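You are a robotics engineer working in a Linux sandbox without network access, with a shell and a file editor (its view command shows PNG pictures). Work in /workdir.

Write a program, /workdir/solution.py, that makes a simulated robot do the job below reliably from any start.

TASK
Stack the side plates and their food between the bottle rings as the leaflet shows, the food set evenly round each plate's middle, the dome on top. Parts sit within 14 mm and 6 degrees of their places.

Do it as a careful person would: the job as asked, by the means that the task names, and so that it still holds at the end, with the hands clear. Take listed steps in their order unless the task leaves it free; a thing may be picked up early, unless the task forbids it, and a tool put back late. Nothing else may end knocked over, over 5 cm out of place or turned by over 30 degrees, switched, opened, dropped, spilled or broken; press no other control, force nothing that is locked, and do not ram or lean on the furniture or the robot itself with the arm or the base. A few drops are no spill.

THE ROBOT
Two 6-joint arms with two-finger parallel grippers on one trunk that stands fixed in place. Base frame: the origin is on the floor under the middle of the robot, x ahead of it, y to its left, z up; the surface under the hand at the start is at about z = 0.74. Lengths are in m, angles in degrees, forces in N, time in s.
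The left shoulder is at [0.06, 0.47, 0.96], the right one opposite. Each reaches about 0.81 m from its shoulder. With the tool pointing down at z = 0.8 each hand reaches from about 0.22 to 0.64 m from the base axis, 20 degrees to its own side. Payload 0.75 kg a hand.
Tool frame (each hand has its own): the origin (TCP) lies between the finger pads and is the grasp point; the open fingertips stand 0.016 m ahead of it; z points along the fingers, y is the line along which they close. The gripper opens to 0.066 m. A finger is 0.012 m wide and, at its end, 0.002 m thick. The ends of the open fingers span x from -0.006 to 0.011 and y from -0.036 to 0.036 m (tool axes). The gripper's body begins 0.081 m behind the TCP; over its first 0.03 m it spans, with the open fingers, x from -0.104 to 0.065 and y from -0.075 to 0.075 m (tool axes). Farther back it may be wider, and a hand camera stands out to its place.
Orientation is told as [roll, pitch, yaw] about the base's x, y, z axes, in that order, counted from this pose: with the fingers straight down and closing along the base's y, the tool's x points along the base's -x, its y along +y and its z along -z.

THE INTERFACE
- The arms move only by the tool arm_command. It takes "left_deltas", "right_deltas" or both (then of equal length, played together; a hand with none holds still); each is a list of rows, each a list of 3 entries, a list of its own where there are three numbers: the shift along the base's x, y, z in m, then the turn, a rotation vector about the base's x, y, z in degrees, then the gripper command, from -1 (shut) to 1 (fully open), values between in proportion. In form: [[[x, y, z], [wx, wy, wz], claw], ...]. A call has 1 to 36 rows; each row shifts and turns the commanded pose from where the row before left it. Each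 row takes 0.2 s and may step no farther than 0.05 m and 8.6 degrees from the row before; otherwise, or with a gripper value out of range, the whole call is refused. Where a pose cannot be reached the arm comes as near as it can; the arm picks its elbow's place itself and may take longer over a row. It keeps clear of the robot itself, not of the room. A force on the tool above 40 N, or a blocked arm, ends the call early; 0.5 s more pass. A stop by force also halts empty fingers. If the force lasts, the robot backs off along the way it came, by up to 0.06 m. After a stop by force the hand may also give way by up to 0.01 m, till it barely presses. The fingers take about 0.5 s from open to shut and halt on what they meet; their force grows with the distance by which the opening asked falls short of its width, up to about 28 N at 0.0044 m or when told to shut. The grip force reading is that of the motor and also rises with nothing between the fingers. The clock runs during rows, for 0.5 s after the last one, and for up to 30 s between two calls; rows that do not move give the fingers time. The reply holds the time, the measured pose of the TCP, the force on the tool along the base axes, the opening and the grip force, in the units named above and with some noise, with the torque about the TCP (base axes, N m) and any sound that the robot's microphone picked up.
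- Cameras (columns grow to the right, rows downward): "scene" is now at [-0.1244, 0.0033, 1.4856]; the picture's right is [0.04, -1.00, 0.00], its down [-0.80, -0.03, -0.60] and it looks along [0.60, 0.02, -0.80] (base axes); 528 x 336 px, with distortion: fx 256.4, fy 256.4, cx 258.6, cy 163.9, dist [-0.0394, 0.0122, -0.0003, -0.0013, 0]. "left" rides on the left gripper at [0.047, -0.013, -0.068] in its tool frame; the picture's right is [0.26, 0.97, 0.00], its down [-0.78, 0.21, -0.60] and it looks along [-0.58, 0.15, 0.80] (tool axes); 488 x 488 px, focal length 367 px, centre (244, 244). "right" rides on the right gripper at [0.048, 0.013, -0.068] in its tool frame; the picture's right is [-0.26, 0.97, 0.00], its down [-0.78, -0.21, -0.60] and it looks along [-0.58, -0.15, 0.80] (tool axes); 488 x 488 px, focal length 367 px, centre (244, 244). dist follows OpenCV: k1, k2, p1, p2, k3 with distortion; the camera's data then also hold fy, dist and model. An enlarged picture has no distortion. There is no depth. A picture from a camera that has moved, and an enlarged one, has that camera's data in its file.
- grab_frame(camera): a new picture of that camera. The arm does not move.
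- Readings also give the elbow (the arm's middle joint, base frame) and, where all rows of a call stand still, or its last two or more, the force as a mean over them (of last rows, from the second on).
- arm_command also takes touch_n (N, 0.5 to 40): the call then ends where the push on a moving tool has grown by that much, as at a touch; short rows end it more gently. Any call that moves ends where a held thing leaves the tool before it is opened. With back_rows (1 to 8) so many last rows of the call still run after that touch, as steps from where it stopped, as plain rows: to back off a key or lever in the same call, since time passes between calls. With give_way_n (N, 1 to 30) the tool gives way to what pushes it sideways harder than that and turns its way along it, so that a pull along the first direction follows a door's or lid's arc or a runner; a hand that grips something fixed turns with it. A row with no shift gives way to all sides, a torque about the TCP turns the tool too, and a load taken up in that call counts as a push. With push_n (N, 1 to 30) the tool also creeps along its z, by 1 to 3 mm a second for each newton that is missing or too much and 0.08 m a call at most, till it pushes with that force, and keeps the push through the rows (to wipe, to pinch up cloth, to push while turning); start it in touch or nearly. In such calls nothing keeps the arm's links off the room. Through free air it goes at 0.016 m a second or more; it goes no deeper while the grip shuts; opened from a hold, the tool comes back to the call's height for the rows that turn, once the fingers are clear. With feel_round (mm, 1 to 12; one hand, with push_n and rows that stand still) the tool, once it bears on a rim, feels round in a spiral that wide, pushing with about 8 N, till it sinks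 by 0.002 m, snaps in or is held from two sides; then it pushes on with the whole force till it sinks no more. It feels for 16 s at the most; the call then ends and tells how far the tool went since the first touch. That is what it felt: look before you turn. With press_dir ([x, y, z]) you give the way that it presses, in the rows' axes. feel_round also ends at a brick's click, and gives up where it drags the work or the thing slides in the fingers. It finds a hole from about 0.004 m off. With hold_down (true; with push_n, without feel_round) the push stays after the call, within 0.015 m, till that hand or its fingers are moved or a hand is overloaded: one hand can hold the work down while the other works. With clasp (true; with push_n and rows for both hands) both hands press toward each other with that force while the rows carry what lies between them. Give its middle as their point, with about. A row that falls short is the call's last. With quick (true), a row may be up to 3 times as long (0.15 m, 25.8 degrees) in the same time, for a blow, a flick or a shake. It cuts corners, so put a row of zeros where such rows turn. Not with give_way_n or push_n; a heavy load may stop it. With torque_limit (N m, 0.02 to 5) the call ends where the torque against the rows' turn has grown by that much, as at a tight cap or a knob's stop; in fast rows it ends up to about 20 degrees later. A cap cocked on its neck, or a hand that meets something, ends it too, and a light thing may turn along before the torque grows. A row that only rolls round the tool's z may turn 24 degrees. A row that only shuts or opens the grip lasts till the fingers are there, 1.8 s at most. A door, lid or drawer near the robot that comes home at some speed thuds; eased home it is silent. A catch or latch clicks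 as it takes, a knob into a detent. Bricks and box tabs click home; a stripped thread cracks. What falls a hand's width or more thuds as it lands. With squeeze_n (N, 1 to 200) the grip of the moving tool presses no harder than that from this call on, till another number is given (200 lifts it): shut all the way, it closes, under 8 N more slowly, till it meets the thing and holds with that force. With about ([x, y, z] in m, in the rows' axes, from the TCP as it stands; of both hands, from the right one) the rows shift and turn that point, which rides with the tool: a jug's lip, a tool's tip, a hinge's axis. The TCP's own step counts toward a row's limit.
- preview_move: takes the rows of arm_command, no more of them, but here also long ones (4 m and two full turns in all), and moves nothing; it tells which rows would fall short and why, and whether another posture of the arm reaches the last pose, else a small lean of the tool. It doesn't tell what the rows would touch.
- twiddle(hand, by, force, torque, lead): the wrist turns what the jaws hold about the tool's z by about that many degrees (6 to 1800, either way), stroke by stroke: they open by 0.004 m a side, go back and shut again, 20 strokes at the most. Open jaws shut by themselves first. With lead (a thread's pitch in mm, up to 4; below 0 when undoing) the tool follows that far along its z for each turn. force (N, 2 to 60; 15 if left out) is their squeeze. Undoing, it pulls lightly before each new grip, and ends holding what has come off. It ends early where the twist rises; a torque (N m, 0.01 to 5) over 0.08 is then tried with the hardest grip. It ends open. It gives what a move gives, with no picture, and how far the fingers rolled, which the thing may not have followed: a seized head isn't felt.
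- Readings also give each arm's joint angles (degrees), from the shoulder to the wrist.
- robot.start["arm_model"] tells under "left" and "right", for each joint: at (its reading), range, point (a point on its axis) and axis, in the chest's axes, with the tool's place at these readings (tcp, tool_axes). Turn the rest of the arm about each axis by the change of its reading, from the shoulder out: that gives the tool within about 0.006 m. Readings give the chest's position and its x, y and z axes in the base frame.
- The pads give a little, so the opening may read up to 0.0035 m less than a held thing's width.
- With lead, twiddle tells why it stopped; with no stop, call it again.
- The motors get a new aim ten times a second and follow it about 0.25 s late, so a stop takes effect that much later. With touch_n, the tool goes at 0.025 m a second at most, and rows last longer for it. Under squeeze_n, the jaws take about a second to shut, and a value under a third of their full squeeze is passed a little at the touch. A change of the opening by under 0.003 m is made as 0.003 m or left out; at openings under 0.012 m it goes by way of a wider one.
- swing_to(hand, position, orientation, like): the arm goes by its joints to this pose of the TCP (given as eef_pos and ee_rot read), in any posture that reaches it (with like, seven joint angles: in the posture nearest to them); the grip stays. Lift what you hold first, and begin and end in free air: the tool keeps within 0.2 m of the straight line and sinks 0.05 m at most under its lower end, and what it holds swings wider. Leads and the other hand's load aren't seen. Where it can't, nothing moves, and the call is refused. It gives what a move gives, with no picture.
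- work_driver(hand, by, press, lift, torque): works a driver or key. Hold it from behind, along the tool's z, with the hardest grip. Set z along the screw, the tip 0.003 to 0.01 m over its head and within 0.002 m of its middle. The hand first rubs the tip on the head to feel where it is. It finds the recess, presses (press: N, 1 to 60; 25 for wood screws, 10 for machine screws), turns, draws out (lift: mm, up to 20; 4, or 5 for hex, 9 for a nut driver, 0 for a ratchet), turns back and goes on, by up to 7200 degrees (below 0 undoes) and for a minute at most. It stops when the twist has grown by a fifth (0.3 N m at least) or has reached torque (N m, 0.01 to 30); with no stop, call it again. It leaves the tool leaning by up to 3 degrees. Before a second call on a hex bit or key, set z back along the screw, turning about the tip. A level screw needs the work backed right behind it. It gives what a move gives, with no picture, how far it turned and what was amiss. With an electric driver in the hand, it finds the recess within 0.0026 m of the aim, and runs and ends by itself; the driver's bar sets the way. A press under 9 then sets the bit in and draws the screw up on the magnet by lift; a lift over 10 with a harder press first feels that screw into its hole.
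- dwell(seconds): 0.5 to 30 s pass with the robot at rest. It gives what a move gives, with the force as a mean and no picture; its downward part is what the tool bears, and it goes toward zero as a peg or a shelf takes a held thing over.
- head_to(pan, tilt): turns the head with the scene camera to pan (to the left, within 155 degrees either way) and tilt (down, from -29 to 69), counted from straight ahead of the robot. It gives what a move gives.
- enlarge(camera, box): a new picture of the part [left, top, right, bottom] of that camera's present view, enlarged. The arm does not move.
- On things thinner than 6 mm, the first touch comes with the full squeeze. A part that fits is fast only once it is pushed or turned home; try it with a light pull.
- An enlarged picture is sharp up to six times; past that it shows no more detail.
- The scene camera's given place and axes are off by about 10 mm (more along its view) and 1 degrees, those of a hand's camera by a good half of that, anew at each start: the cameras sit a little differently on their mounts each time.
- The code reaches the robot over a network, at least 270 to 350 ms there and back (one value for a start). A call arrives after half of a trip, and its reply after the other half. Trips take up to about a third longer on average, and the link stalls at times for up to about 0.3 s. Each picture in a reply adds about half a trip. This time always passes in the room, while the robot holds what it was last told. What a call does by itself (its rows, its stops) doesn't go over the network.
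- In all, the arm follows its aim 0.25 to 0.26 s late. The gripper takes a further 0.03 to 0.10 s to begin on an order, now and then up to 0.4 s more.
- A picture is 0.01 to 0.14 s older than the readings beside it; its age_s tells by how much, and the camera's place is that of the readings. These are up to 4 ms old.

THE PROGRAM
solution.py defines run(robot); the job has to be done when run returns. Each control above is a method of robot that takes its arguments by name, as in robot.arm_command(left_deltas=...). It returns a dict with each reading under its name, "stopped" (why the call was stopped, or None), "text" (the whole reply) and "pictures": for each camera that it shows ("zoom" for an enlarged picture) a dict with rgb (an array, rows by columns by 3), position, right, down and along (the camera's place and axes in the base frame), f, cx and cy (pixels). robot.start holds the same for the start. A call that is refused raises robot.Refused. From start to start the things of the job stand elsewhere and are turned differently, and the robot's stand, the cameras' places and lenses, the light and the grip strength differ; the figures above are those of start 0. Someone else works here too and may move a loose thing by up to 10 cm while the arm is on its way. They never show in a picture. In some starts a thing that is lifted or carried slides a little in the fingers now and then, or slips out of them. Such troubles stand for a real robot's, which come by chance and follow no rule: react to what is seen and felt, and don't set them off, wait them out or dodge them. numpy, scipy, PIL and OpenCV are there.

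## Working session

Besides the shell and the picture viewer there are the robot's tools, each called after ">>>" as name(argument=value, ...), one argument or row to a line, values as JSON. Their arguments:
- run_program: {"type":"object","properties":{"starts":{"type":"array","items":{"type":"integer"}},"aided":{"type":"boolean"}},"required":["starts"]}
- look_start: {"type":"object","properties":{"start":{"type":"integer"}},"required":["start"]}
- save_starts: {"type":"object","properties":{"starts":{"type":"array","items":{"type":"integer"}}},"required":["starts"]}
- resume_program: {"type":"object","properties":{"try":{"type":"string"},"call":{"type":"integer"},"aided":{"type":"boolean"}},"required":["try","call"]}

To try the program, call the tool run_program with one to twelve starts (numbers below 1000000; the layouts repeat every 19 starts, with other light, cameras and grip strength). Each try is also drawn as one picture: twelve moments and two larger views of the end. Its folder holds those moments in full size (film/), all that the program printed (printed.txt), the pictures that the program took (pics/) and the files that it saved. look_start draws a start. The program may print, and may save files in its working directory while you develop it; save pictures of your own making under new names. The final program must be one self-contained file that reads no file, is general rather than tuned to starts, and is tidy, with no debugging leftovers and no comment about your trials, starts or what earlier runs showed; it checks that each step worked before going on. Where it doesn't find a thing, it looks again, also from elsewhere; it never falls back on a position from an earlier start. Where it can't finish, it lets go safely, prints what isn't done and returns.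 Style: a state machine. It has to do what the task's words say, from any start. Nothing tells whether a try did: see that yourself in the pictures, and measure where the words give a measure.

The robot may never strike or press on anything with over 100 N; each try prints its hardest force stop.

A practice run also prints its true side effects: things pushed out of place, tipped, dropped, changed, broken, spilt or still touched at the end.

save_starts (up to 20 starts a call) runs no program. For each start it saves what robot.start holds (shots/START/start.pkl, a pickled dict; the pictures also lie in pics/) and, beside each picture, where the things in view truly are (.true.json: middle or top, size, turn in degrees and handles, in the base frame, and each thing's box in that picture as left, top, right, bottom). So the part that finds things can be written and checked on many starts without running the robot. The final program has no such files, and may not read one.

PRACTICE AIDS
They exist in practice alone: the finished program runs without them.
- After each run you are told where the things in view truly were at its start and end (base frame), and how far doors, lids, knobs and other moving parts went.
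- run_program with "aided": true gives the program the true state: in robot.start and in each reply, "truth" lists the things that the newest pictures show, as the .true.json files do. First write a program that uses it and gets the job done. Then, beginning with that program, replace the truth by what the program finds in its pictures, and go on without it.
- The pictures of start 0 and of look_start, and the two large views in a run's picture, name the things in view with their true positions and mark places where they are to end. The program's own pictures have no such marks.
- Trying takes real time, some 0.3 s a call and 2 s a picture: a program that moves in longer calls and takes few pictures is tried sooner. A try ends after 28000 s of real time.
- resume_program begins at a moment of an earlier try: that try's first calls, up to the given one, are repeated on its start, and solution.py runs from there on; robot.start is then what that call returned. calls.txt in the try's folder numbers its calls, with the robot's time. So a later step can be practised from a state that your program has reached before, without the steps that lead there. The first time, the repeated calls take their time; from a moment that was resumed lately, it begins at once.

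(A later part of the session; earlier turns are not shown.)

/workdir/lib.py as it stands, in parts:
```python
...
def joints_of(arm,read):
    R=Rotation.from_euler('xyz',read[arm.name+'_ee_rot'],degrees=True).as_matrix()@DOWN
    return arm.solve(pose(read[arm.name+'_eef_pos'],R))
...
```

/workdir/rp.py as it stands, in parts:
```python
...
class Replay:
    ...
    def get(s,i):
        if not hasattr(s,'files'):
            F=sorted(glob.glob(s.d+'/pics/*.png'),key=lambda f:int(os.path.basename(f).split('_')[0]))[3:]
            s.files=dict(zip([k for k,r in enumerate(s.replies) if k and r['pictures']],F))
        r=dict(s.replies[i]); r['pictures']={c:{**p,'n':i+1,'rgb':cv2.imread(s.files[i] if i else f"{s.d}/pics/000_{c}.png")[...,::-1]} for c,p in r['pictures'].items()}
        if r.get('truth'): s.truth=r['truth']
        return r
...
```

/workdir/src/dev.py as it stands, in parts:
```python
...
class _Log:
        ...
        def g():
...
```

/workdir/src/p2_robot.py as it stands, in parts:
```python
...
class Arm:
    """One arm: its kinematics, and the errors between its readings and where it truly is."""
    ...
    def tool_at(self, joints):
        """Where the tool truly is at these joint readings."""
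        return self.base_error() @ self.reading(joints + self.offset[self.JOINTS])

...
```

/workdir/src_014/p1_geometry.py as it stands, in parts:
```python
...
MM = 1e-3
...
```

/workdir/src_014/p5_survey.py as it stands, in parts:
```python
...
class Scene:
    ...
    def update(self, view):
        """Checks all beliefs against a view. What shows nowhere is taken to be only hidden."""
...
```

```bash
cd /workdir && cat src/dev.py rp.py t_right.py t_d.py ed.py lib.py pr.sh sv.py
```

```text
# ================================================================ DEV OVERLAY (not part of the program)
import pickle,time as _time,traceback,zlib
np.set_printoptions(precision=1,suppress=True,linewidth=200)
_NAMES={'navy':NAVY,'pale blue':BLUE,'patterned':PATTERNED,'ring':RING,'dome':DOME,'apple':APPLE,'brownie':BROWNIE,'pepper':PEPPER,'board':BOARD}
def _shape(name):
    for k,v in _NAMES.items():
        if k in name: return v
class _Log:
    def __init__(s,r): s.r=r; s.start=r.start; s.Refused=r.Refused; s.replies=[s.strip(r.start,'start',{})]; s.truth=r.start.get('truth') or []; s.last=r.start
    def strip(s,rep,name,kw):
        d={k:v for k,v in rep.items() if k not in('pictures','arm_model')}; d['call']=name; d['kw']=kw
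        d['pictures']={c:{k:v for k,v in p.items() if k!='rgb'} for c,p in (rep.get('pictures') or {}).items()}
        return d
    def __getattr__(s,name):
        def f(**kw):
            rep=getattr(s.r,name)(**kw); s.replies.append(s.strip(rep,name,kw))
            for p in (rep.get('pictures') or {}).values(): p['n']=len(s.replies)
            if rep.get('truth'): s.truth=rep['truth']
            if 'time' in rep and 'left_width' in rep: s.last=rep
            return rep
        return f
def _err(log,t):
    c=[u for u in log.truth if _shape(u['name']) is t.shape]
    if not c: return t.shape.name[:4]+' -'
    u=min(c,key=lambda u:np.linalg.norm(u['centre']-t.centre)); e=(t.centre-u['centre'])/MM
    y=wrapped(heading(t.pose)-u['yaw']*DEG,2*np.pi/t.shape.symmetry)/DEG if t.shape.symmetry else 0
    return '%s(%.0f %.0f %.0f y%.0f t%.0f/%d)'%(t.shape.name[:4],*e,y,tilt(t.pose)/DEG,u['tilt'])
def _snap(j,name,tables):
    b=j.body; T=j.scene.things; m=j.move; tb=j.scene.table
    if tb is not None and id(tb) not in tables: tables[id(tb)]=zlib.compress(tb.grown[0].tobytes()); j.keep.append(tb)
    return copy.deepcopy(dict(state=name,call=len(b.robot.replies),arms=[vars(a) for a in b.arms],head=b.head.offset,calibrated=b.calibrated,
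        overview=b.overview and b.overview['n'],things=[(t.shape.name,t.pose) for t in T],flags=[(t.doubtful,t.seen_close,t.usual_misfit) for t in T],place=j.place and j.places.index(j.place),table=tb and id(tb),site=j.site,holding=j.holding,
        places=[(p.tries,p.filled) for p in j.places],truth=b.robot.truth,
        move=m and {**vars(m),'arm':b.arms.index(m.arm),'thing':T.index(m.thing) if m.thing in T else (m.thing.shape.name,m.thing.pose)}))
def _far(log,j,t):
    def e(t):
        c=[u['centre']-t.centre for u in log.truth if _shape(u['name']) is t.shape]
        return min(c,key=np.linalg.norm) if c else None
    E=[x for x in map(e,j.scene.things) if x is not None]; x=e(t)
    return x is not None and 5*MM<np.linalg.norm(x-np.median(E,axis=0))
DROP={}; DOUBT=0
def _inject(j,rng):
    m=j.move; a=m.arm; key=next((k for k in DROP if k in m.thing.shape.name),None)
    if key is None or j.dropped.count(key)>=DROP[key][0] or rng.random()>DROP[key][1]: return
    j.dropped.append(key); c,tool,_=j.release_plan(m.goal)
    path=route(a,raised(tool,.035),j.ground(),np.vstack([tool_skin(a.opening),m.load()])); n=int(rng.uniform(*DROP[key][2])*41)+9
    j.body.follow(a,path[:n],HANDLING[m.thing.shape].pace); j.body.grip(a,FULL_OPENING); j.body.slide(a,backed(a.tool,.02)); j.body.grip(a,0)
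    raise Mishap('INJECTED drop at %s'%(a.tool[:3,3]*100).round())
def run(robot):
    log=_Log(robot); j=Job(log); j.keep=[]; j.dropped=[]; j.seen=0; rng=np.random.default_rng(int(robot.start['pictures']['scene']['rgb'].sum())); snaps=[]; tables={}; t0=_time.time()
    def save(): pickle.dump(dict(replies=log.replies,snaps=snaps,tables=tables),open('log.pkl','wb'))
    def wrap(name):
        f=getattr(j,name)
        def g():
            snaps.append(_snap(j,name,tables)); k=len(snaps)-1; n0=len(log.replies); c0=_time.process_time(); m0=j.move
            if name=='inspect': d0=min(j.scene.doubtful(),key=lambda t:(t.shape in FOOD,t.centre[2])); e0=_err(log,d0)
            try:
                if name=='carry': _inject(j,rng)
                if name=='survey' and DOUBT and j.moves>j.seen:
                    j.seen=j.moves
                    for t in j.scene.things:
                        if t.shape is not BOARD and reach_toward(t,j.site)<.08 and rng.random()<DOUBT: t.doubtful=True
                return f()
            finally:
                m=j.move or m0; s='%3d c%-3d %-8s'%(k,n0-1,name)
                if name=='inspect':
                    s+=' %s -> %s s%.2f %s'%(e0,_err(log,d0),d0.score,'' if d0 in j.scene.things else 'REMOVED')
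                elif name in('calibrate','survey','search'):
                    s+=' n=%d '%len(j.scene.things)+' '.join('?'*int(t.doubtful)+_err(log,t) for t in j.scene.things if name=='calibrate' and t.shape not in FOOD or t.doubtful or _far(log,j,t))
                    if name=='calibrate':
                        for a in j.body.arms: s+='\n   %s %s'%(a.name,a.offset/np.r_[[DEG]*6,[MM]*3,[DEG]*3,[MM]*3,[DEG]*3])
                        s+='\n   head %s'%(j.body.head.offset/np.r_[[MM]*3,[DEG]*3])
                elif name=='decide':
                    if j.move: s+=' %s %s cost %.1f w%.0f/%.0f to %s'%(m.arm.name,m.thing.shape.name,m.cost,m.width/MM,m.opening/MM,(m.goal[:3,3]*100).round(1))
                elif m:
                    s+=' %s open %.1f'%(_err(log,m.thing),m.arm.opening/MM)+(' s%.2f'%m.thing.score if name in('approach','check') else '')
                    if name in('set_down','check'):
                        s+=' goal-err '+_err(log,Thing(m.thing.shape,m.goal))
                    if name in('grip','set_down','lift','carry'): s+=' F%s'%np.array(log.last[m.arm.name+'_ft_force']).round()
                print(s,'[%.0fs]'%(_time.process_time()-c0),flush=True)
                if name in('survey','calibrate','recover'): save()
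        setattr(j,name,g)
    for st in State:
        if st is not State.DONE: wrap(st.name.lower())
    try: j.run()
    except Exception: traceback.print_exc()
    save(); print('moves',j.moves,'mishaps',j.mishaps,'calls',len(log.replies),'sim',log.last.get('time'),'real %.0f'%(_time.time()-t0))
"offline replay of a logged state"
from lib import *
import zlib
SH={s.name:s for s in PLATES+FOOD+[RING,DOME,BOARD]}
class Replay:
    class Refused(Exception): pass
    def __init__(s,d):
        s.d=d if '/' in d else glob.glob(f'/workdir/runs/{d}')[0]; L=pickle.load(open(s.d+'/log.pkl','rb')); s.replies,s.snaps,s.tables=L['replies'],L['snaps'],L['tables']; s.i=1; s.start=s.get(0)
    def get(s,i):
        if not hasattr(s,'files'):
            F=sorted(glob.glob(s.d+'/pics/*.png'),key=lambda f:int(os.path.basename(f).split('_')[0]))[3:]
            s.files=dict(zip([k for k,r in enumerate(s.replies) if k and r['pictures']],F))
        r=dict(s.replies[i]); r['pictures']={c:{**p,'n':i+1,'rgb':cv2.imread(s.files[i] if i else f"{s.d}/pics/000_{c}.png")[...,::-1]} for c,p in r['pictures'].items()}
        if r.get('truth'): s.truth=r['truth']
        return r
    def pic(s,name):
        while s.replies[s.i]['call']!=name:
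            if 'left_width' in s.replies[s.i]: s.body.read(s.replies[s.i])
            s.i+=1
        s.i+=1; return s.get(s.i-1)
    def grab_frame(s,**k): return s.pic('grab_frame')
    def enlarge(s,**k): return s.pic('enlarge')
    def arm_command(s,**k):
        if s.i<len(s.replies) and s.replies[s.i]['call'] in('arm_command','head_to','swing_to'): s.i+=1
        return next(r for r in s.replies[:s.i][::-1] if 'left_width' in r)
    head_to=swing_to=arm_command
    def job(s,k):
        n=copy.deepcopy(s.snaps[k]); j=Job(s); b=s.body=j.body; s.i=n['call']; s.truth=n['truth']
        for a,v in zip(b.arms,n['arms']): vars(a).update(v)
        b.head.offset=n['head']; b.calibrated=n['calibrated']
        if n['overview']: b.overview=s.get(n['overview']-1)['pictures']['zoom']
        T=j.scene.things=[Thing(SH[a],p) for a,p in n['things']]
        for t,f in zip(T,n.get('flags',[])): t.doubtful,t.seen_close,t.usual_misfit=f
        if n.get('place') is not None: j.place=j.places[n['place']]
        if n['table']: j.scene.table=Ground(np.frombuffer(zlib.decompress(s.tables[n['table']]),np.float32).reshape(MAP_SHAPE).copy())
        j.site,j.holding=n['site'],n['holding']
        for p,(a,f) in zip(j.places,n['places']): p.tries,p.filled=a,f
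        m=n['move']
        if m: j.move=Transfer(**{**{k:v for k,v in m.items() if k in Transfer.__dataclass_fields__},'arm':b.arms[m['arm']],'thing':T[m['thing']] if isinstance(m['thing'],int) else Thing(SH[m['thing'][0]],m['thing'][1])})
        return j
    def err(s,t):
        c=[u for u in s.truth if shape_of(u['name']) is t.shape]
        if not c: return None
        u=min(c,key=lambda u:np.linalg.norm(u['centre']-t.centre))
        return np.r_[(t.centre-u['centre'])/MM,wrapped(heading(t.pose)-u['yaw']*DEG,2*np.pi/t.shape.symmetry)/DEG if t.shape.symmetry else 0,tilt(t.pose)/DEG,u['tilt']].round(1)
from t_plan import *
class FB: pass
def mk(s):
    job=Job.__new__(Job); b=job.body=FB(); b.arms=[Arm('left',1),Arm('right',-1)]
    for a in b.arms: a.joints=a.solve(pose([.29,.36*a.side,1.16],DOWN))
    job.scene=Scene(); job.scene.things=T=true_things(full_truth(s)); job.scene.table=table_for(T,s)
    job.places=leaflet(); job.site=None; job.move=None; job.holding=False; job.place=None; job.moves=job.inspections=job.searches=job.mishaps=0; job.trouble=None
    return job
def play(job,hook=None):
    out=[]; rest=lambda a:a.solve(pose([.29,.36*a.side,1.16],DOWN))
    for t in job.scene.things: t.seen_close=True
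    while job.decide() is State.APPROACH:
        m=job.move; a=m.arm; g=m.start@m.hold; tag=''; top=is_toppled(m.thing)
        p1=route(a,backed(g,HOVER),job.scene.ground(),tool_skin(.066)); a.joints=a.joints_for(raised(g,.03)); job.holding=True; a.opening=m.width
        c,tool,op=job.release_plan(m.goal); p2=route(a,raised(tool,.035),job.ground(),np.vstack([tool_skin(a.opening),m.load()]))
        a.joints=a.joints_for(backed(tool,HOVER)); job.holding=False; f=tool@inverse(m.hold); a.opening=.066
        if top: f=laid(m.thing.shape,f[:3,3],lying_flat(m.thing.shape,f),TABLE_Z)
        m.thing.place(f)
        p3=route(a,a.reading(rest(a)),job.ground().blanketed(),tool_skin(.066),(0.05, 0.024, 0.012, 0.004))
        if p1 is None or p2 is None or p3 is None or not np.isfinite(c): tag='!!%d%d%d'%(p1 is None,p2 is None,p3 is None)
        a.joints=rest(a)
        out.append('%s%s%s%.0f%s'%(m.thing.shape.name[:2] if m.thing.shape is not RING else 'ri',a.name[0].upper(),('T' if is_toppled(m.thing) else 'U') if top else '>' if np.linalg.norm(m.goal[:2,3]-job.site)>.06 else '=',m.cost,tag))
        if hook: hook(job,m)
    return out
if __name__=='__main__':
  rng=np.random.default_rng(int(sys.argv[1]))
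  for s in range(int(sys.argv[1]),19,2):
    job=mk(s); t0=time.time()
    for sh in (APPLE,BROWNIE):
        t=job.scene.of(sh)[rng.integers(2)]
        t.place(laid(sh,t.centre,rotation(rng.uniform(-3,3)*Z)@rotation(sh.topples[rng.integers(len(sh.topples))]),TABLE_Z+.01))
    out=play(job); print(s,'%.0fs'%(time.time()-t0),len(out),' '.join(out),job.trouble,flush=True)
from rp import *
ims=[]
for d,k in (('016_start45',36),('016_start46',36)):
    R=Replay(d); j=R.job(k); t=[t for t in j.scene.things if is_toppled(t)][0]; g=j.scene.ground(t); a=j.body.arms[1]; h=RIGHTING[APPLE]
    print(d,t.pose.round(3),j.site,t.skin()[:,2].min())
    tools=t.pose@h.holds
    print(strain(a,tools).round(1)); print(crowding(tools,np.full(len(tools),.062),g))
    for T in tools[4:]:
        print([round(g.gap(apply(T,f),0)/MM) for f in both_fingers(FINGER_SKIN,.062)],round(g.gap(apply(T,HAND_SKIN),.012)/MM))
    i=max(i for i in range(R.i) if R.replies[i]['call']=='grab_frame') if d[-1]=='5' else R.snaps[19]['call']
    j=R.job(34 if d[-1]=='5' else 18); got=[]
    def tour(arm,tools,ground,**o):
        for _ in range(3): got.append(j.body.hand_view(arm)); yield got[-1]
    j.body.tour=tour; j.park=lambda:None; j.inspect(); t=[t for t in j.scene.things if is_toppled(t)][0]
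    from sv import crop
    ims+=[crop(v,[t],t,pad=3) for v in got]
mont(ims,3,'v/o.png')
import os; os.chdir('/workdir')
def sub(f,a,b,n=1):
    f=f if '/' in f else [os.path.join('src',x) for x in os.listdir('src') if x.startswith(f)][0]
    s=open(f).read(); assert s.count(a)>=1,(f,a); open(f,'w').write(s.replace(a,b) if n==0 else s.replace(a,b,n))
def between(f,a,b,new):
    f=f if '/' in f else [os.path.join('src',x) for x in os.listdir('src') if x.startswith(f)][0]
    s=open(f).read(); i=s.index(a); j=s.index(b,i+1) if b else len(s); open(f,'w').write(s[:i]+new+s[j:])
"dev loader: the program's parts as one namespace, plus drawing and log helpers"
import glob,pickle,json,os,sys,time
for _f in sorted(glob.glob('/workdir/src/p*.py')): exec(compile(open(_f).read(),_f,'exec'))
from mont import mont
np.set_printoptions(precision=4,suppress=True,linewidth=190)
NAMES={'navy':NAVY,'pale blue':BLUE,'patterned':PATTERNED,'ring':RING,'dome':DOME,'apple':APPLE,'brownie':BROWNIE,'pepper':PEPPER,'board':BOARD}
def shape_of(name):
    for k,v in NAMES.items():
        if k in name: return v
def true_things(truth):
    return [Thing(shape_of(t['name']),pose(t['centre'],rotation(Z*t['yaw']*DEG))) for t in truth if shape_of(t['name'])]
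def full_truth(s):
    T={}
    for c in('scene','left','right'):
        for t in json.load(open(f'/workdir/shots/{s%19}/pics/000_{c}.true.json'))['things']: T[(t['name'],tuple(t['centre']))]=t
    return list(T.values())
def joints_of(arm,read):
    R=Rotation.from_euler('xyz',read[arm.name+'_ee_rot'],degrees=True).as_matrix()@DOWN
    return arm.solve(pose(read[arm.name+'_eef_pos'],R))
def hand_view(arm,l):
    arm.joints=joints_of(arm,l['read']); arm.opening=l['read'][arm.name+'_width']
    v=View(l['pic'],arm,arm.joints)
    for b in arm.blocks()[4:8]: v.cover(v.clear,b,0,12)
    return v
def draw(view,things,k=1,mask=True):
    im=view.rgb.copy()
    if mask: im[view.clear==0]=im[view.clear==0]*.6+[50,0,50]
    im=cv2.resize(im.clip(0,255).astype(np.uint8),None,fx=k,fy=k,interpolation=cv2.INTER_CUBIC)
    for t in things:
        if view.depth(t.centre)<.02: continue
        for cue,P,N in outline(view,t.shape,t.pose):
            for u,n in zip((view.project(P)+.5)*k-.5,N):
                if np.abs(u).max()<5000: cv2.line(im,tuple((u*16).astype(int)),tuple(((u+n*2)*16).astype(int)),(0,255,0),max(1,int(k*.6)),cv2.LINE_AA,4)
    return im
#!/bin/bash
# pr.sh RUN from to : compact view of the log
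awk -v a=${2:-0} -v b=${3:-999} '{k=$1+0; if ($2 ~ /^c[0-9]/) cur=k; if (cur>=a && cur<=b && length($0)>2) print substr($0,1,'${4:-230}')}' /workdir/runs/$1/printed.txt | sed 's/  */ /g; s/ \[[0-9]*s\]//'
"sv.py run k1,k2..: replay states and draw the close views with the resulting belief"
from rp import *
def capture(j):
    got=[]; f=j.close_views
    def g(*a,**k): v=f(*a,**k); got.append(v); return v
    j.close_views=g; return got
def crop(view,things,t,size=440,pad=1.5,mask=True):
    p=view.project(t.skin()[::9]); c=(p.min(0)+p.max(0))/2; h=max((p.max(0)-p.min(0)).max()*pad/2,30); h=min(h,260)
    H,W=view.clear.shape; c=np.clip(c,np.minimum(h,[W/2,H/2]),np.maximum([W-h,H-h],[W/2,H/2]))
    k=size/(2*h); im=draw(view,things,k,mask); x,y=((c-h)*k).astype(int).clip(0)
    return np.ascontiguousarray(im[y:y+size,x:x+size])
def main():
  ims=[];lab=[]
  for spec in sys.argv[1:]:
    d,ks=spec.split(':'); r=Replay(d)
    for k in eval('['+ks+']'):
        j=r.job(k); got=capture(j); t=j.move.thing; n=r.snaps[k]['state']
        try: getattr(j,n)()
        except Mishap as e:
            print(k,e)
            if j.holding: t.place(j.move.arm.tool@inverse(j.move.hold))
        print(k,n,t.shape.name,r.err(t),[np.round(agreement([v],t),2) for v in got[-1]])
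        for v in got[-1]: ims.append(crop(v,[t],t)); lab.append(f'{k} {n}')
  mont(ims,4,'v/o.png',None,lab)
_R={}
def case(c):
    "(replay, job after the state, last close views, thing) of a logged state"
    d,k=c[:2]
    if d not in _R: _R[d]=Replay(d)
    r=_R[d]; j=r.job(k+1); t=j.move.thing
    i=max(i for i in range(r.i) if r.replies[i]['call']=='grab_frame')
    j.body.read(next(q for q in r.replies[:i][::-1] if 'left_width' in q)); r.i=i
    return r,j,j.close_views(t.pose),t
def cases(name,states=('approach','check')):
    return [c for c in pickle.load(open('/workdir/cases.pkl','rb')) if name in c[3] and c[2] in states]
if __name__=='__main__': main()
```

```bash
cd /workdir && ./pr.sh 016_start38 0 999 170 | grep -v -E "^ ?[0-9]+ c[0-9]+ (survey n=13 *$|set_down|grip)" | head -150
```

```text
 0 c0 start
 1 c6 calibrate n=14 pale(-3 3 0 y0 t0/0) navy(-3 1 -0 y0 t0/0) patt(-1 1 -0 y0 t0/0) bott(-2 4 -0 y-0 t0/0) bott(-3 2 -0 y-1 t0/0) dome(-2 1 -0 y-0 t0/0) boar -
 left [-0.4 -0.5 -0.1 1.2 0.5 -1.9 -0.1 1.8 1.2 0.1 0.7 -0. 2.3 -0.9 5. -0.1 -0.1 0. ]
 right [-1. 0.5 -0.3 3.1 1.5 -2.6 0.7 -0.6 2. 0.1 -0.2 -0.1 -2.3 -4.5 3.4 -0.1 0.3 -0. ]
 head [-1.6 -3. -7.4 -0.2 -0.3 0.1]
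 2 c64 decide right navy plate cost 2.6 w4/20 to [ 52.9 -61.9 75. ]
 3 c64 approach navy(-3 0 0 y0 t0/0) open 66.1 s0.85
 5 c77 lift navy(-1 7 2 y0 t2/3) open 4.5 F[ 7. 7. -11.]
 6 c80 carry navy(-1 -1 -2 y0 t0/0) open 5.6 F[-16. -2. -0.]
 8 c94 check navy(-4 1 0 y0 t0/0) open 66.1 s0.77 goal-err navy(-2 -0 0 y0 t0/0)
 9 c97 survey n=14
 10 c102 decide right apple piece cost 0.9 w28/44 to [ 55.3 -63.3 75.9]
 11 c102 approach appl(-3 2 -0 y-1 t0/0) open 66.1 s0.77
 13 c116 lift appl(-3 1 -0 y0 t1/1) open 27.2 F[ 0. -1. -6.]
 14 c119 carry appl(-1 -85 25 y4 t1/0) open 11.2 F[-0. -0. 0.]
carry: stopped in row 10 (right hand): the held thing left the tool; the commanded pose is now the measured one
 15 c121 recover appl(-0 -31 -0 y-9 t0/0) open 40.6
 16 c123 survey n=14 ?appl(-0 -31 -0 y-9 t0/0)
 17 c130 decide
 18 c130 inspect appl(-0 -31 -0 y-9 t0/0) -> appl(-0 -1 -0 y1 t0/0) s0.86
 19 c138 survey n=14
 20 c142 decide right apple piece cost 0.9 w28/44 to [ 55.3 -63.3 75.9]
 21 c142 approach appl(-3 2 -0 y-0 t0/0) open 66.1 s0.74
 23 c155 lift appl(-2 2 -1 y-1 t1/1) open 26.9 F[ 1. -0. -6.]
 24 c158 carry appl(-3 1 -1 y-1 t0/0) open 26.9 F[-10. 3. 2.]
 26 c169 check appl(-3 1 0 y-1 t0/0) open 66.1 s0.86 goal-err appl(-2 0 -1 y0 t0/0)
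 27 c172 survey n=14
 28 c177 decide right apple piece cost 1.1 w28/44 to [ 52.7 -58.8 75.9]
 29 c177 approach appl(-2 2 -0 y-1 t0/0) open 66.1 s0.75
 31 c194 lift appl(-3 2 -0 y-0 t2/1) open 26.6 F[ 0. 0. -6.]
 32 c197 carry appl(-3 1 0 y-1 t0/1) open 26.6 F[-9. 3. 2.]
 34 c207 check appl(-3 1 -0 y-1 t0/0) open 65.8 s0.86 goal-err appl(-3 1 -1 y-1 t0/0)
 35 c210 survey n=14
 36 c215 decide right apple piece cost 2.4 w28/44 to [ 50.1 -63.3 75.9]
 37 c215 approach appl(-3 -0 -0 y-1 t0/0) open 65.8 s0.83
grip: the fingers did not close on the apple piece
 39 c231 recover appl(-3 -0 -0 y-1 t0/0) open 47.6
 40 c233 survey n=14
 41 c240 decide right apple piece cost 1.7 w28/44 to [ 50.1 -63.3 75.9]
 42 c240 approach appl(-2 -1 -0 y-0 t0/0) open 65.8 s0.82
grip: the fingers did not close on the apple piece
 44 c258 recover appl(-2 -1 -0 y-0 t0/0) open 45.6
 45 c260 survey n=14
 46 c267 decide right apple piece cost 2.0 w28/44 to [ 50.1 -63.3 75.9]
 47 c267 approach appl(-3 1 0 y-1 t0/0) open 65.8 s0.85
 49 c283 lift appl(-3 2 -1 y-1 t2/2) open 27.2 F[ 2. -1. -5.]
 50 c286 carry appl(-3 1 -0 y-0 t0/1) open 27.2 F[-2. -0. 2.]
 52 c299 check appl(-3 1 0 y-0 t0/0) open 66.1 s0.87 goal-err appl(-6 2 -1 y0 t0/0)
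 53 c302 survey n=14
 54 c308 decide right bottle ring cost 3.4 w2/18 to [ 52.7 -61.8 77.6]
 55 c308 approach bott(-2 2 -0 y-1 t0/0) open 66.1 s0.93
 57 c322 lift bott(-2 2 -0 y-0 t1/1) open 2.0 F[ 1. -1. -6.]
 58 c325 carry bott(-4 3 2 y-1 t1/0) open 2.0 F[2. 1. 3.]
 60 c337 check bott(-4 2 1 y-0 t0/0) open 65.5 s0.95 goal-err bott(-6 3 0 y-2 t0/0)
 61 c340 survey n=14
 62 c345 decide left pale blue plate cost 6.3 w4/20 to [40.1 8.5 75. ]
 63 c345 approach pale(-3 3 0 y0 t0/0) open 66.1 s0.91
 65 c357 lift pale(-3 4 1 y0 t1/2) open 5.3 F[ 8. -8. -11.]
 66 c360 carry pale(-4 3 1 y0 t1/1) open 5.3 F[-2. 6. 0.]
 68 c370 check pale(-3 3 0 y0 t0/0) open 66.1 s0.94 goal-err pale(-3 3 0 y0 t0/0)
 69 c373 survey n=14
 70 c378 decide right pale blue plate cost 1.9 w4/20 to [ 52.7 -61.8 81.6]
 71 c378 approach pale(-2 2 -0 y0 t0/0) open 65.5 s0.95
 73 c394 lift pale(-5 2 2 y0 t1/2) open 5.0 F[ 5. 15. -10.]
 74 c397 carry pale(-3 3 1 y0 t1/1) open 5.3 F[-0. 1. 0.]
 76 c409 check pale(-4 2 1 y0 t0/0) open 66.1 s0.82 goal-err pale(-4 2 0 y0 t0/0)
 77 c412 survey n=14
 78 c417 decide right brownie cost 0.9 w45/61 to [ 55. -61.8 82.5]
 79 c417 approach brow(-2 1 -1 y-1 t22/19) open 66.1 s0.61
approach: the brownie is not where it was seen
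 80 c422 recover brow(-2 1 -1 y-1 t22/19) open 66.1
 81 c424 survey n=14 ?brow(-2 1 -1 y-1 t22/19)
 82 c430 decide
 83 c430 inspect brow(-2 1 -1 y-1 t22/19) -> brow(-3 2 -1 y0 t17/19) s0.71
 84 c439 survey n=14
 85 c443 decide right brownie cost 0.7 w34/50 to [ 55. -61.8 82.5]
 86 c443 approach brow(-3 2 -0 y-1 t20/19) open 66.1 s0.69
 88 c454 lift brow(-3 1 -0 y-1 t19/20) open 30.0 F[ 0. -0. -7.]
 89 c457 carry brow(-3 1 -1 y0 t0/2) open 30.0 F[15. -4. -3.]
 91 c468 check brow(-3 2 0 y-0 t0/0) open 66.1 s0.88 goal-err brow(-4 -1 0 y-1 t0/0)
 92 c471 survey n=14
 93 c476 decide right brownie cost 2.0 w45/61 to [ 50.4 -61.8 82.5]
 94 c476 approach brow(-3 1 -1 y-1 t20/18) open 66.1 s0.78
 95 c490 survey n=14 ?pale(-4 2 1 y0 t0/0)
 96 c495 decide
 97 c495 inspect pale(-4 2 1 y0 t0/0) -> pale(-3 2 0 y0 t0/0) s0.91
 98 c505 survey n=14
 99 c509 decide right brownie cost 1.0 w45/61 to [ 50.5 -61.8 82.5]
100 c509 approach brow(-3 1 -1 y-1 t20/18) open 66.1 s0.78
102 c524 lift brow(-3 1 -0 y0 t19/17) open 40.0 F[ 0. -1. -7.]
103 c527 carry brow(-4 2 0 y0 t1/2) open 40.0 F[ 7. -2. 0.]
105 c536 check brow(-4 2 1 y-0 t0/0) open 66.1 s0.81 goal-err brow(-4 2 0 y0 t0/0)
106 c539 survey n=14
107 c544 decide left bottle ring cost 3.6 w2/18 to [38.5 6.9 77. ]
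108 c544 approach bott(-2 3 1 y-0 t0/0) open 66.1 s0.88
110 c557 lift bott(-2 3 1 y0 t0/0) open 2.0 F[ 0. 0. -5.]
111 c560 carry bott(-2 3 -1 y-0 t0/0) open 2.0 F[-9. 7. 2.]
113 c568 check bott(-3 2 -0 y0 t0/0) open 66.1 s0.90 goal-err bott(-1 3 0 y1 t0/0)
114 c571 survey n=14
115 c576 decide right bottle ring cost 0.8 w2/18 to [ 52.8 -61.8 84.2]
116 c576 approach bott(-3 2 0 y1 t0/0) open 66.1 s0.88
118 c592 lift bott(-2 2 0 y0 t1/1) open 2.0 F[-1. -0. -5.]
119 c595 carry bott(-4 2 3 y-0 t1/0) open 2.0 F[ 1. -0. 3.]
121 c605 check bott(-2 1 0 y0 t0/0) open 66.1 s0.94 goal-err bott(-5 3 0 y1 t0/0)
122 c608 survey n=14
123 c613 decide right patterned plate cost 1.8 w4/20 to [ 52.7 -61.8 88.2]
124 c613 approach patt(-0 0 0 y0 t0/0) open 66.1 s0.71
126 c629 lift patt(-1 2 1 y0 t0/2) open 4.2 F[ 12. 5. -11.]
127 c632 carry patt(4 70 15 y0 t0/0) open 0.0 F[-7. -1. -1.]
carry: stopped in row 14 (right hand): the held thing left the tool; the commanded pose is now the measured one
128 c633 recover patt(6 -34 1 y0 t0/0) open 16.0
129 c635 survey n=14 ?patt(6 -34 1 y0 t0/0)
130 c642 decide
131 c642 inspect patt(6 -34 1 y0 t0/0) -> patt(-2 1 0 y0 t0/0) s0.84
132 c650 survey n=14
133 c654 decide right patterned plate cost 1.8 w4/20 to [ 52.7 -61.8 88.2]
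134 c654 approach patt(-0 -1 -0 y0 t0/0) open 65.8 s0.68
136 c667 lift patt(1 3 -6 y0 t5/1) open 4.8 F[ 4. 2. -9.]
137 c670 carry patt(-1 1 -2 y0 t2/3) open 5.0 F[-2. 1. -1.]
139 c681 check patt(-1 -1 -0 y0 t0/0) open 65.8 s0.61 goal-err patt(-2 1 0 y0 t0/0)
140 c684 survey n=14
141 c689 decide right pepper cost 0.3 w27/43 to [ 54.9 -62. 88.9]
142 c689 approach pepp(-3 2 0 y-1 t0/5) open 65.8 s0.84
144 c703 lift pepp(-3 1 -0 y-1 t1/5) open 26.9 F[-0. -1. -6.]
145 c706 carry pepp(-3 2 -0 y-1 t0/5) open 26.9 F[-14. 5. -2.]
147 c714 check pepp(-2 1 0 y0 t0/5) open 66.1 s0.83 goal-err pepp(-3 0 -0 y0 t0/5)
148 c717 survey n=14
149 c722 decide right pepper cost 3.6 w27/43 to [ 50.7 -62. 88.9]
150 c722 approach pepp(-3 1 -1 y-1 t0/39) open 66.1 s0.70
approach: there is no sure grasp on the pepper
151 c736 recover pepp(-3 1 -1 y-1 t0/39) open 66.1
152 c738 survey n=14
153 c743 decide right pepper cost 4.3 w27/43 to [ 50.7 -62. 88.9]
154 c743 approach pepp(-3 1 -1 y1 t0/39) open 66.1 s0.68
156 c758 lift pepp(-2 2 -1 y1 t16/39) open 28.6 F[ 3. 3. -5.]
157 c761 carry pepp(-3 1 -1 y3 t0/24) open 28.6 F[-1. 0. -5.]
159 c771 check pepp(-2 1 -0 y-1 t0/5) open 65.5 s0.72 goal-err pepp(-8 1 -0 y-1 t0/5)
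160 c774 survey n=14
161 c779 decide right dome cost 0.3 w41/57 to [ 52.8 -62. 93. ]
162 c779 approach dome(-3 1 1 y-0 t0/0) open 65.5 s0.83
164 c794 lift dome(-3 1 1 y-1 t1/0) open 38.9 F[ 0. -1. -6.]
165 c797 carry dome(-3 2 1 y-1 t0/1) open 38.9 F[-1. 0. 1.]
167 c807 check dome(-4 2 0 y0 t0/0) open 65.8 s0.78 goal-err dome(-6 2 0 y0 t0/0)
168 c810 survey n=14
169 c815 decide
The stack is complete.
170 c815 finish
moves 22 mishaps 6 calls 816 sim 1592.3 real 1284
```

```bash
cd /workdir && ./pr.sh 016_start38 37 49 200; cat > t_m.py <<'E'
from rp import *
R=Replay('016_start38')
for i in list(range(219,234))+list(range(250,260))+list(range(278,284)):
    r=R.replies[i]
    if 'right_width' in r: print(i,r['call'],{k:v for k,v in r['kw'].items() if 'deltas' not in k},len(r['kw'].get('right_deltas',[])),r['kw'].get('right_deltas',[[0,0,0]])[-1][2],r['right_width'],r['right_gripper_force'],r['right_eef_pos'],r['right_ft_force'],r['time'],r['stopped'])
print(R.replies[230]['text'])
E
python3 t_m.py; python3 sv.py 016_start38:37,42,47,150
```

```text
 37 c215 approach appl(-3 -0 -0 y-1 t0/0) open 65.8 s0.83
 38 c224 grip appl(-3 -0 -0 y-1 t0/0) open 46.5 F[-10. -1. 14.]
grip: the fingers did not close on the apple piece
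 39 c231 recover appl(-3 -0 -0 y-1 t0/0) open 47.6
 40 c233 survey n=14
 41 c240 decide right apple piece cost 1.7 w28/44 to [ 50.1 -63.3 75.9]
 42 c240 approach appl(-2 -1 -0 y-0 t0/0) open 65.8 s0.82
 43 c249 grip appl(-2 -1 -0 y-0 t0/0) open 45.1 F[-9. -5. 17.]
grip: the fingers did not close on the apple piece
 44 c258 recover appl(-2 -1 -0 y-0 t0/0) open 45.6
 45 c260 survey n=14
 46 c267 decide right apple piece cost 2.0 w28/44 to [ 50.1 -63.3 75.9]
 47 c267 approach appl(-3 1 0 y-1 t0/0) open 65.8 s0.85
 48 c275 grip appl(-1 2 0 y0 t0/0) open 27.4 F[ 5. -3. 8.]
 49 c283 lift appl(-3 2 -1 y-1 t2/2) open 27.2 F[ 2. -1. -5.]
225 arm_command {} 2 0.33333333333333326 0.0448 0.1 [0.5698, -0.4354, 0.808] [-0.6, -0.5, -3.8] 519.6 None
226 arm_command {} 4 0.33333333333333326 0.0448 0.1 [0.5727, -0.4333, 0.798] [2.8, -1.0, 3.7] 521.3 None
227 arm_command {} 3 0.33333333333333326 0.0448 0.1 [0.5691, -0.4321, 0.7928] [-0.1, -0.2, 3.0] 522.7 None
228 arm_command {} 8 0.33333333333333326 0.0454 1.9 [0.5692, -0.4313, 0.7586] [-15.4, -2.2, 6.5] 525.1 None
229 arm_command {} 2 0.33333333333333326 0.0459 2.6 [0.5699, -0.431, 0.7586] [-17.1, -1.5, 10.2] 526.3 None
230 arm_command {} 2 0.33333333333333326 0.0465 4.8 [0.5716, -0.4304, 0.7586] [-9.2, -1.7, 14.0] 527.6 None
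231 arm_command {'squeeze_n': 6} 2 -1.0 0.0465 4.4 [0.5721, -0.4303, 0.7586] [-9.9, -0.9, 13.8] 533.6 None
232 arm_command {} 2 0.40909090909090895 0.0465 4.1 [0.5721, -0.4303, 0.7586] [-10.2, -2.1, 12.8] 534.8 None
233 arm_command {} 11 0.40909090909090895 0.0476 0.0 [0.5722, -0.4307, 0.8049] [10.3, 1.6, -4.4] 537.8 None
250 arm_command {} 2 0.33333333333333326 0.0456 0.0 [0.5721, -0.4456, 0.8038] [2.6, -0.2, -3.9] 570.1 None
251 arm_command {} 4 0.33333333333333326 0.0456 0.0 [0.5747, -0.4409, 0.7944] [0.5, -0.1, 3.3] 571.7 None
252 arm_command {} 2 0.33333333333333326 0.0456 0.1 [0.5733, -0.4399, 0.7914] [2.4, 0.9, 4.1] 573.0 None
253 arm_command {} 8 0.33333333333333326 0.0431 0.1 [0.5702, -0.4365, 0.7582] [-9.5, -1.2, 6.8] 575.9 None
254 arm_command {} 2 0.33333333333333326 0.0437 1.9 [0.5706, -0.4363, 0.7581] [-13.8, -1.5, 9.4] 577.1 None
255 arm_command {} 2 0.33333333333333326 0.0445 3.0 [0.5709, -0.4361, 0.7578] [-20.5, -2.3, 12.8] 578.4 None
256 arm_command {} 2 0.33333333333333326 0.0445 3.5 [0.5709, -0.436, 0.7577] [-16.8, -3.2, 13.3] 579.6 None
257 arm_command {} 2 0.33333333333333326 0.0451 5.0 [0.5712, -0.4357, 0.7576] [-5.8, -3.5, 17.2] 580.9 None
258 arm_command {'squeeze_n': 6} 2 -1.0 0.0451 5.4 [0.5712, -0.4356, 0.7576] [-9.0, -4.8, 16.8] 587.0 None
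259 arm_command {} 2 0.3666666666666667 0.0451 5.4 [0.5712, -0.4356, 0.7576] [-7.2, -3.8, 16.3] 588.3 None
278 arm_command {} 2 0.33333333333333326 0.0448 0.0 [0.5756, -0.442, 0.7891] [-1.3, 0.4, 2.7] 623.6 None
279 arm_command {} 8 0.33333333333333326 0.0448 0.0 [0.5757, -0.4388, 0.7581] [1.3, -0.3, 2.8] 626.1 None
280 arm_command {} 2 0.33333333333333326 0.0445 0.2 [0.5752, -0.4381, 0.757] [-3.4, -1.1, 5.9] 627.3 None
281 arm_command {} 2 0.33333333333333326 0.0451 0.4 [0.5753, -0.4378, 0.757] [1.9, -1.8, 7.0] 628.5 None
282 arm_command {} 2 0.33333333333333326 0.0445 0.1 [0.5751, -0.4379, 0.757] [0.5, -2.7, 5.8] 629.7 None
283 arm_command {'squeeze_n': 6} 2 -1.0 0.0274 4.7 [0.572, -0.4388, 0.7557] [4.9, -3.2, 7.6] 632.4 None
time: 527.6
left_eef_pos: [0.2846, 0.3564, 1.1694]
left_ee_rot: [-1.4, -2.0, -0.8]
left_ft_force: [0.6, 1.1, -0.6]
left_moment: [0.0, 0.04, -0.02]
left_width: 0.0661
left_gripper_force: 0.0
left_joint angles: [26.5, -18.3, 0.0, 87.7, 0.5, 108.2, 25.8]
left_elbow: [0.026, 0.4871, 1.2639]
right_eef_pos: [0.5716, -0.4304, 0.7586]
right_ee_rot: [-5.5, 2.6, 128.3]
right_ft_force: [-9.2, -1.7, 14.0]
right_moment: [-0.42, 0.74, -0.14]
right_width: 0.0465
right_gripper_force: 4.8
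right_joint angles: [4.1, 43.8, 0.0, 82.6, 1.2, 47.6, -125.1]
right_elbow: [0.31, -0.452, 1.135]
right joints allow a turn about the tool's z of: [300.0, -50.0]
chest position: [-0.0005, -0.0, 0.9598]
chest axes: [[1.0, 0.0, 0.0005], [0.0, 1.0, -0.0002], [-0.0005, 0.0002, 1.0]]
head pan, tilt: [-0.1, 48.0]
37 approach apple piece [-2.6 -0.1 -0.3 -1.   0.   0. ] [array([0.8, 1. ]), array([0.85, 1.  ])]
42 approach apple piece [-2.3 -0.6 -0.4 -0.4  0.   0. ] [array([0.76, 1.  ]), array([0.85, 1.  ])]
47 approach apple piece [-2.7  0.9  0.  -0.9  0.   0. ] [array([0.82, 1.  ]), array([0.86, 1.  ])]
150 there is no sure grasp on the pepper
150 approach pepper [-3.1  0.5 -0.9 -0.5  0.  39. ] [array([0.7, 1. ]), array([0., 0.])]
```

View /workdir/v/o.png

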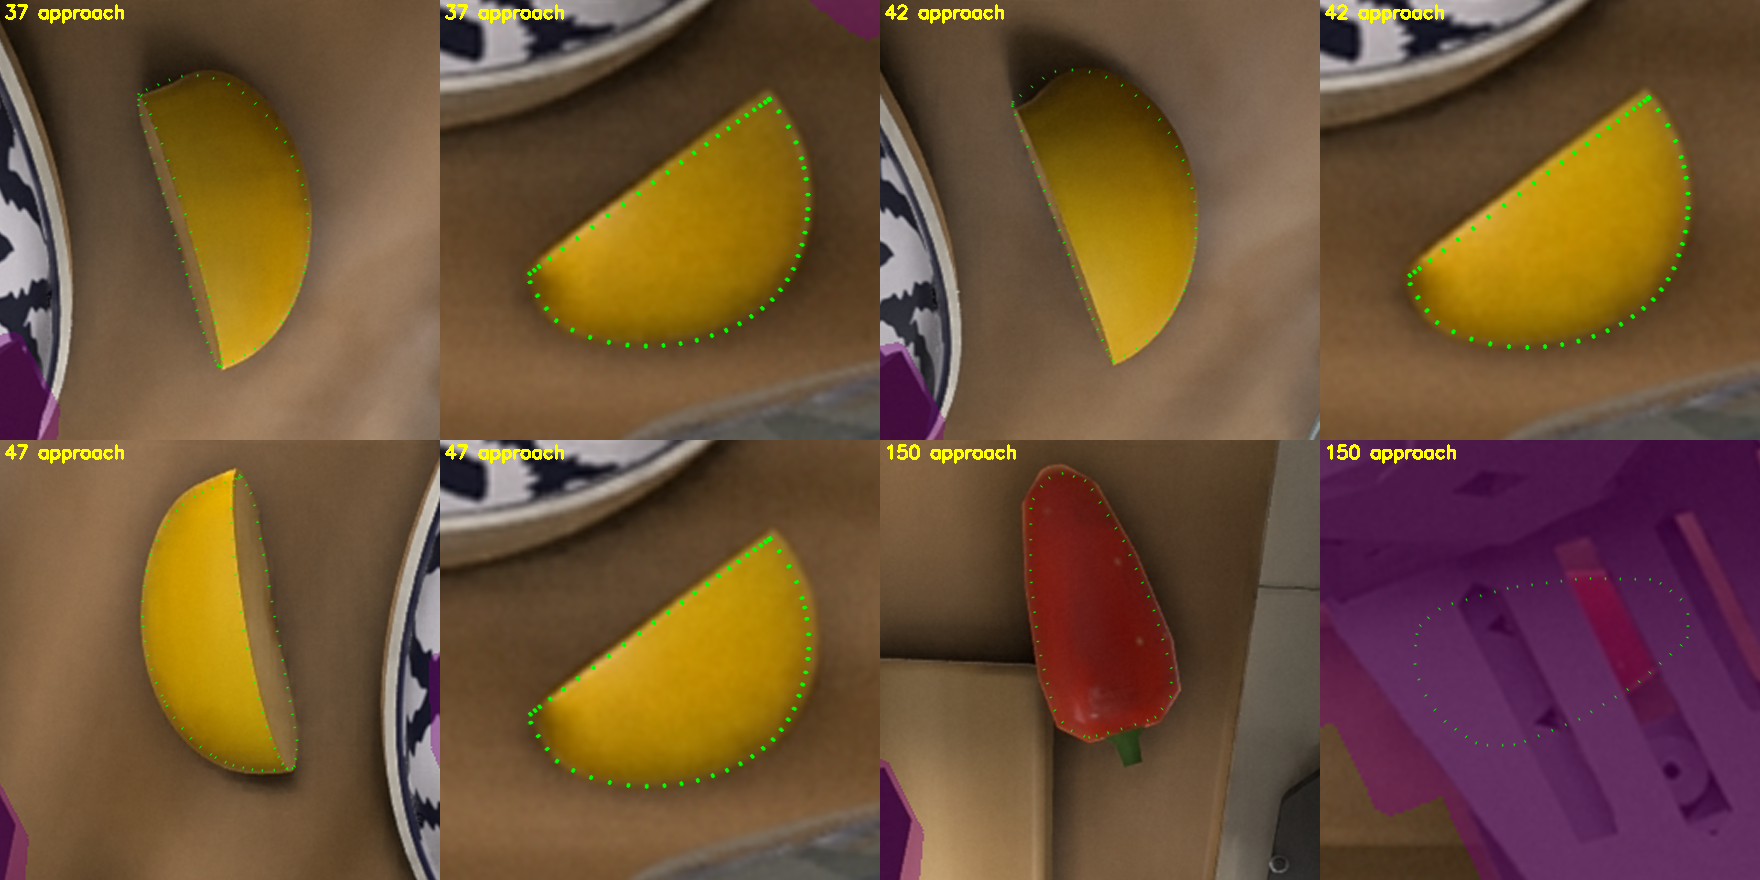

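```bash
cd /workdir && cat > t_m.py <<'E'
from rp import *
for d in sorted(glob.glob('runs/01[246]_*')):
    R=Replay(os.path.abspath(d)); out=[]
    for k,n in enumerate(R.snaps[:-1]):
        if n['state']!='grip': continue
        m=n['move']; a=Arm(n['arms'][m['arm']]['name'],n['arms'][m['arm']]['side']); vars(a).update(n['arms'][m['arm']]); g=m['start']@m['hold']; S=[]
        for r in R.replies[n['call']:R.snaps[k+1]['call']]:
            if r['kw'].get('squeeze_n'): break
            z=a.tool_at(joints_of(a,r))[2,3]-g[2,3]
            if z<.015: S.append('%.1f/%.0f'%(z/MM,r[a.name+'_ft_force'][2]))
        nm=n['things'][m['thing']][0][:2]
        if len(S)>=3: out.append(nm+':'+','.join(S))
    print(d[5:],sum(n['state']=='grip' for n in R.snaps),' '.join(out))
E
python3 t_m.py
```

```text
012_start0 0 
012_start1 15 na:1.7/13,1.9/17,1.9/20,1.9/25,1.9/23,1.8/25 ap:2.5/4,-1.9/3,-1.2/2 ap:2.3/4,1.4/4,1.2/4,1.0/-0,1.2/-1 pa:-1.2/6,-1.2/7,0.2/4,0.1/-1 pa:1.9/7,2.0/11,1.9/13,1.8/12,2.0/12,1.9/10 br:0.6/3,-1.3/2,-1.1/-2 bo:1.5/4,-1.8/4,-0.3/-5 pa:1.2/5,1.2/10,1.1/12,1.1/15,1.1/13 pe:-1.2/4,-1.2/1,-0.5/0Traceback (most recent call last):
  File "/workdir/t_m.py", line 3, in <module>
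    R=Replay(os.path.abspath(d)); out=[]
  File "/workdir/rp.py", line 8, in __init__
    s.d=d if '/' in d else glob.glob(f'/workdir/runs/{d}')[0]; L=pickle.load(open(s.d+'/log.pkl','rb')); s.replies,s.snaps,s.tables=L['replies'],L['snaps'],L['tables']; s.i=1; s.start=s.get(0)
                                                                             ~~~~^^^^^^^^^^^^^^^^^^^^^
FileNotFoundError: [Errno 2] No such file or directory: '/workdir/runs/012_start11/log.pkl'
```

```bash
cd /workdir && sed -i "s/^    R=Replay(os.path.abspath(d)); out=\[\]/    if not os.path.exists(d+'\/log.pkl'): continue\n    R=Replay(os.path.abspath(d)); out=[]/" t_m.py && python3 t_m.py
```

```text
012_start0 0 
012_start1 15 na:1.7/13,1.9/17,1.9/20,1.9/25,1.9/23,1.8/25 ap:2.5/4,-1.9/3,-1.2/2 ap:2.3/4,1.4/4,1.2/4,1.0/-0,1.2/-1 pa:-1.2/6,-1.2/7,0.2/4,0.1/-1 pa:1.9/7,2.0/11,1.9/13,1.8/12,2.0/12,1.9/10 br:0.6/3,-1.3/2,-1.1/-2 bo:1.5/4,-1.8/4,-0.3/-5 pa:1.2/5,1.2/10,1.1/12,1.1/15,1.1/13 pe:-1.2/4,-1.2/1,-0.5/0
012_start2 17 bo:-1.6/1,-2.5/3,-7.0/2,-3.1/-5,0.5/-4 pa:0.2/5,0.4/5,1.0/-2,0.2/-5 br:-0.0/4,-2.2/-2,0.8/-6,1.3/1 bo:3.5/4,-1.3/3,-1.3/1,-0.0/-1
012_start4 20 ap:9.5/2,3.7/-0,9.0/-4,7.4/-1,7.9/2,8.6/2,-2.5/18,-2.8/30,-3.1/29,-3.0/27,-2.8/28,-3.1/27 ap:0.1/3,-1.1/3,-1.0/-6,2.1/-5,-0.7/3,0.7/0 ap:-1.1/4,-1.9/4,-1.9/4,-1.9/7,-1.9/7,-1.9/7 ap:-1.4/12,-1.5/10,-1.5/13,-1.3/14,-1.7/14,-1.6/8 ap:-1.4/12,-1.4/14,-1.5/17,-1.6/17,-1.6/16,-1.6/16 ap:-1.3/14,-1.5/17,-1.6/22,-1.6/21,-1.7/24,-1.7/26 ap:-1.4/8,-1.6/8,-1.6/9,-1.6/13,-1.5/15,-1.7/17 ap:-1.3/11,-1.3/16,-1.7/19,-1.6/20,-1.7/20,-1.6/20 ap:-1.1/11,-1.2/12,-1.4/16,-1.5/22,-1.7/21,-1.8/23 ap:-1.3/15,-1.7/21,-2.0/24,-2.0/26,-1.8/27,-1.8/29 bo:2.5/4,-1.4/3,-0.4/3 bo:4.7/2,2.1/3,-0.3/3 bo:-5.4/3,-1.1/-4,-2.3/2,-4.5/2,-2.6/-5,-2.8/-4
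012_start9 18 na:0.4/4,0.0/3,0.0/-4,-1.0/-6 na:1.4/3,-1.2/3,-1.6/2,0.1/1 ap:0.4/3,-0.2/-1,-0.2/-4 ap:1.4/4,1.6/3,-0.3/4 ap:0.5/3,-0.5/-5,-0.3/-5 ap:0.6/4,-1.2/3,1.3/-6,0.2/-6 bo:-1.1/2,-1.0/2,-0.2/-3 pa:-0.2/3,-0.3/3,-0.3/0 br:3.2/3,-3.0/1,-0.2/2 br:2.3/3,-2.0/-0,-1.3/-4,-0.9/-5 bo:3.3/3,-1.2/2,-0.1/1 pe:0.1/4,-1.8/2,-1.4/-4 pe:-1.4/3,-1.3/2,1.1/1,-1.2/-4,-0.8/-6,-0.6/-5 do:-0.1/4,-1.6/1,-1.1/1
014_start0 14 na:-1.2/5,1.4/2,0.1/-1 ap:2.4/3,-0.8/4,-0.8/4 pe:0.7/3,-1.0/0,-1.1/-4,0.7/-6 pe:1.0/4,-2.1/3,0.1/-2,-0.9/-5
014_start10 18 ap:2.9/2,-0.8/2,-0.9/2,0.4/2 bo:1.0/3,-4.8/-6,2.5/-3,2.7/-2,0.7/-1 br:-0.2/4,-0.2/-0,-0.6/-3 pa:-0.6/4,-1.4/-3,-1.1/-5,3.6/-4,1.6/-2 pe:-0.7/3,-0.8/2,-1.0/-3 pe:0.8/3,0.1/2,-0.4/3
014_start11 16 ap:1.1/3,-0.2/4,-0.2/5 ap:0.2/5,0.1/5,0.1/3 pa:-0.9/5,-0.6/4,-0.8/-3,-1.0/-2,-0.7/-6 pa:0.5/3,-0.2/-5,0.9/-4 pe:-2.7/3,-2.8/-5,-1.4/-5,1.5/-5
014_start3 15 ap:-0.6/3,-0.6/4,-0.3/1 pa:0.8/4,1.8/2,-0.8/3 br:-1.7/4,0.5/-6,0.3/-4 pa:-0.8/5,0.3/2,0.3/-1
014_start5 18 ap:1.1/3,1.3/2,-0.1/-0 bo:1.2/3,-2.0/2,1.0/-0,-2.0/-2,-1.8/-4 pa:1.1/4,-1.7/4,-1.6/0,-1.5/-5 pa:-0.0/4,-0.0/3,-1.1/2 do:-1.2/2,-1.5/-2,0.8/-5
014_start7 20 na:0.6/4,0.7/3,-0.1/2 na:-0.5/3,-1.7/-6,0.9/-4 na:1.0/3,-1.9/-5,-1.8/-6,0.7/-5 bo:-0.5/2,-0.8/2,-0.7/-1,-1.1/-4,-0.5/-5 br:0.9/4,-1.0/4,-1.4/-5 bo:-0.2/4,-1.0/2,-0.5/-1 bo:2.4/3,-2.6/-3,-2.4/-4,-0.9/-4,2.3/2 bo:0.1/4,-1.4/2,0.4/-1
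016_start38 19 ap:1.1/5,1.1/6,1.3/4,1.1/2,1.1/2 ap:0.5/6,0.5/10,0.5/14 ap:1.1/7,1.0/9,0.7/13,0.5/13,0.4/17 ap:1.6/3,0.4/6,0.4/7,0.4/6 pa:1.6/8,1.6/10,1.6/13,1.5/12 br:1.2/4,0.6/4,-0.0/3 bo:2.7/3,-3.0/2,-2.7/-3,0.2/-6 pa:0.8/8,0.5/9,0.6/9,0.6/6 pe:-1.8/2,1.6/-6,1.4/1 pe:-0.4/11,-0.7/7,0.4/5,0.0/-7 do:-0.0/4,-2.0/-2,1.0/-6
016_start42 17 ap:0.3/3,0.3/-4,0.1/-4 ap:0.5/4,0.7/1,0.5/3 pa:0.6/4,0.3/-1,0.2/-5 bo:1.4/4,-1.8/-2,0.8/-6 pe:0.5/2,-1.4/3,-1.6/-1,-1.4/-6 do:-2.1/4,1.9/-3,-3.0/1,1.1/-5
016_start44 15 ap:1.1/5,0.9/8,0.8/9,0.8/10 pa:1.3/6,1.2/6,1.3/4,1.2/4,1.0/4 bo:2.4/4,-3.9/2,-2.3/-5,1.4/-4,1.5/-3 pe:-0.8/3,-1.4/3,-0.4/-2
016_start45 4 ap:0.0/5,-0.2/6,-0.2/4 ap:1.9/2,0.2/4,0.1/4
016_start46 4 ap:0.1/4,0.1/2,0.2/-2
016_start49 6 na:-2.2/4,-0.7/1,-0.1/-3 na:2.9/4,0.2/2,-1.6/3 na:-2.7/4,1.1/-6,1.3/-6,1.0/-3 ap:-1.1/3,2.2/-4,-1.8/1,0.1/-3
```

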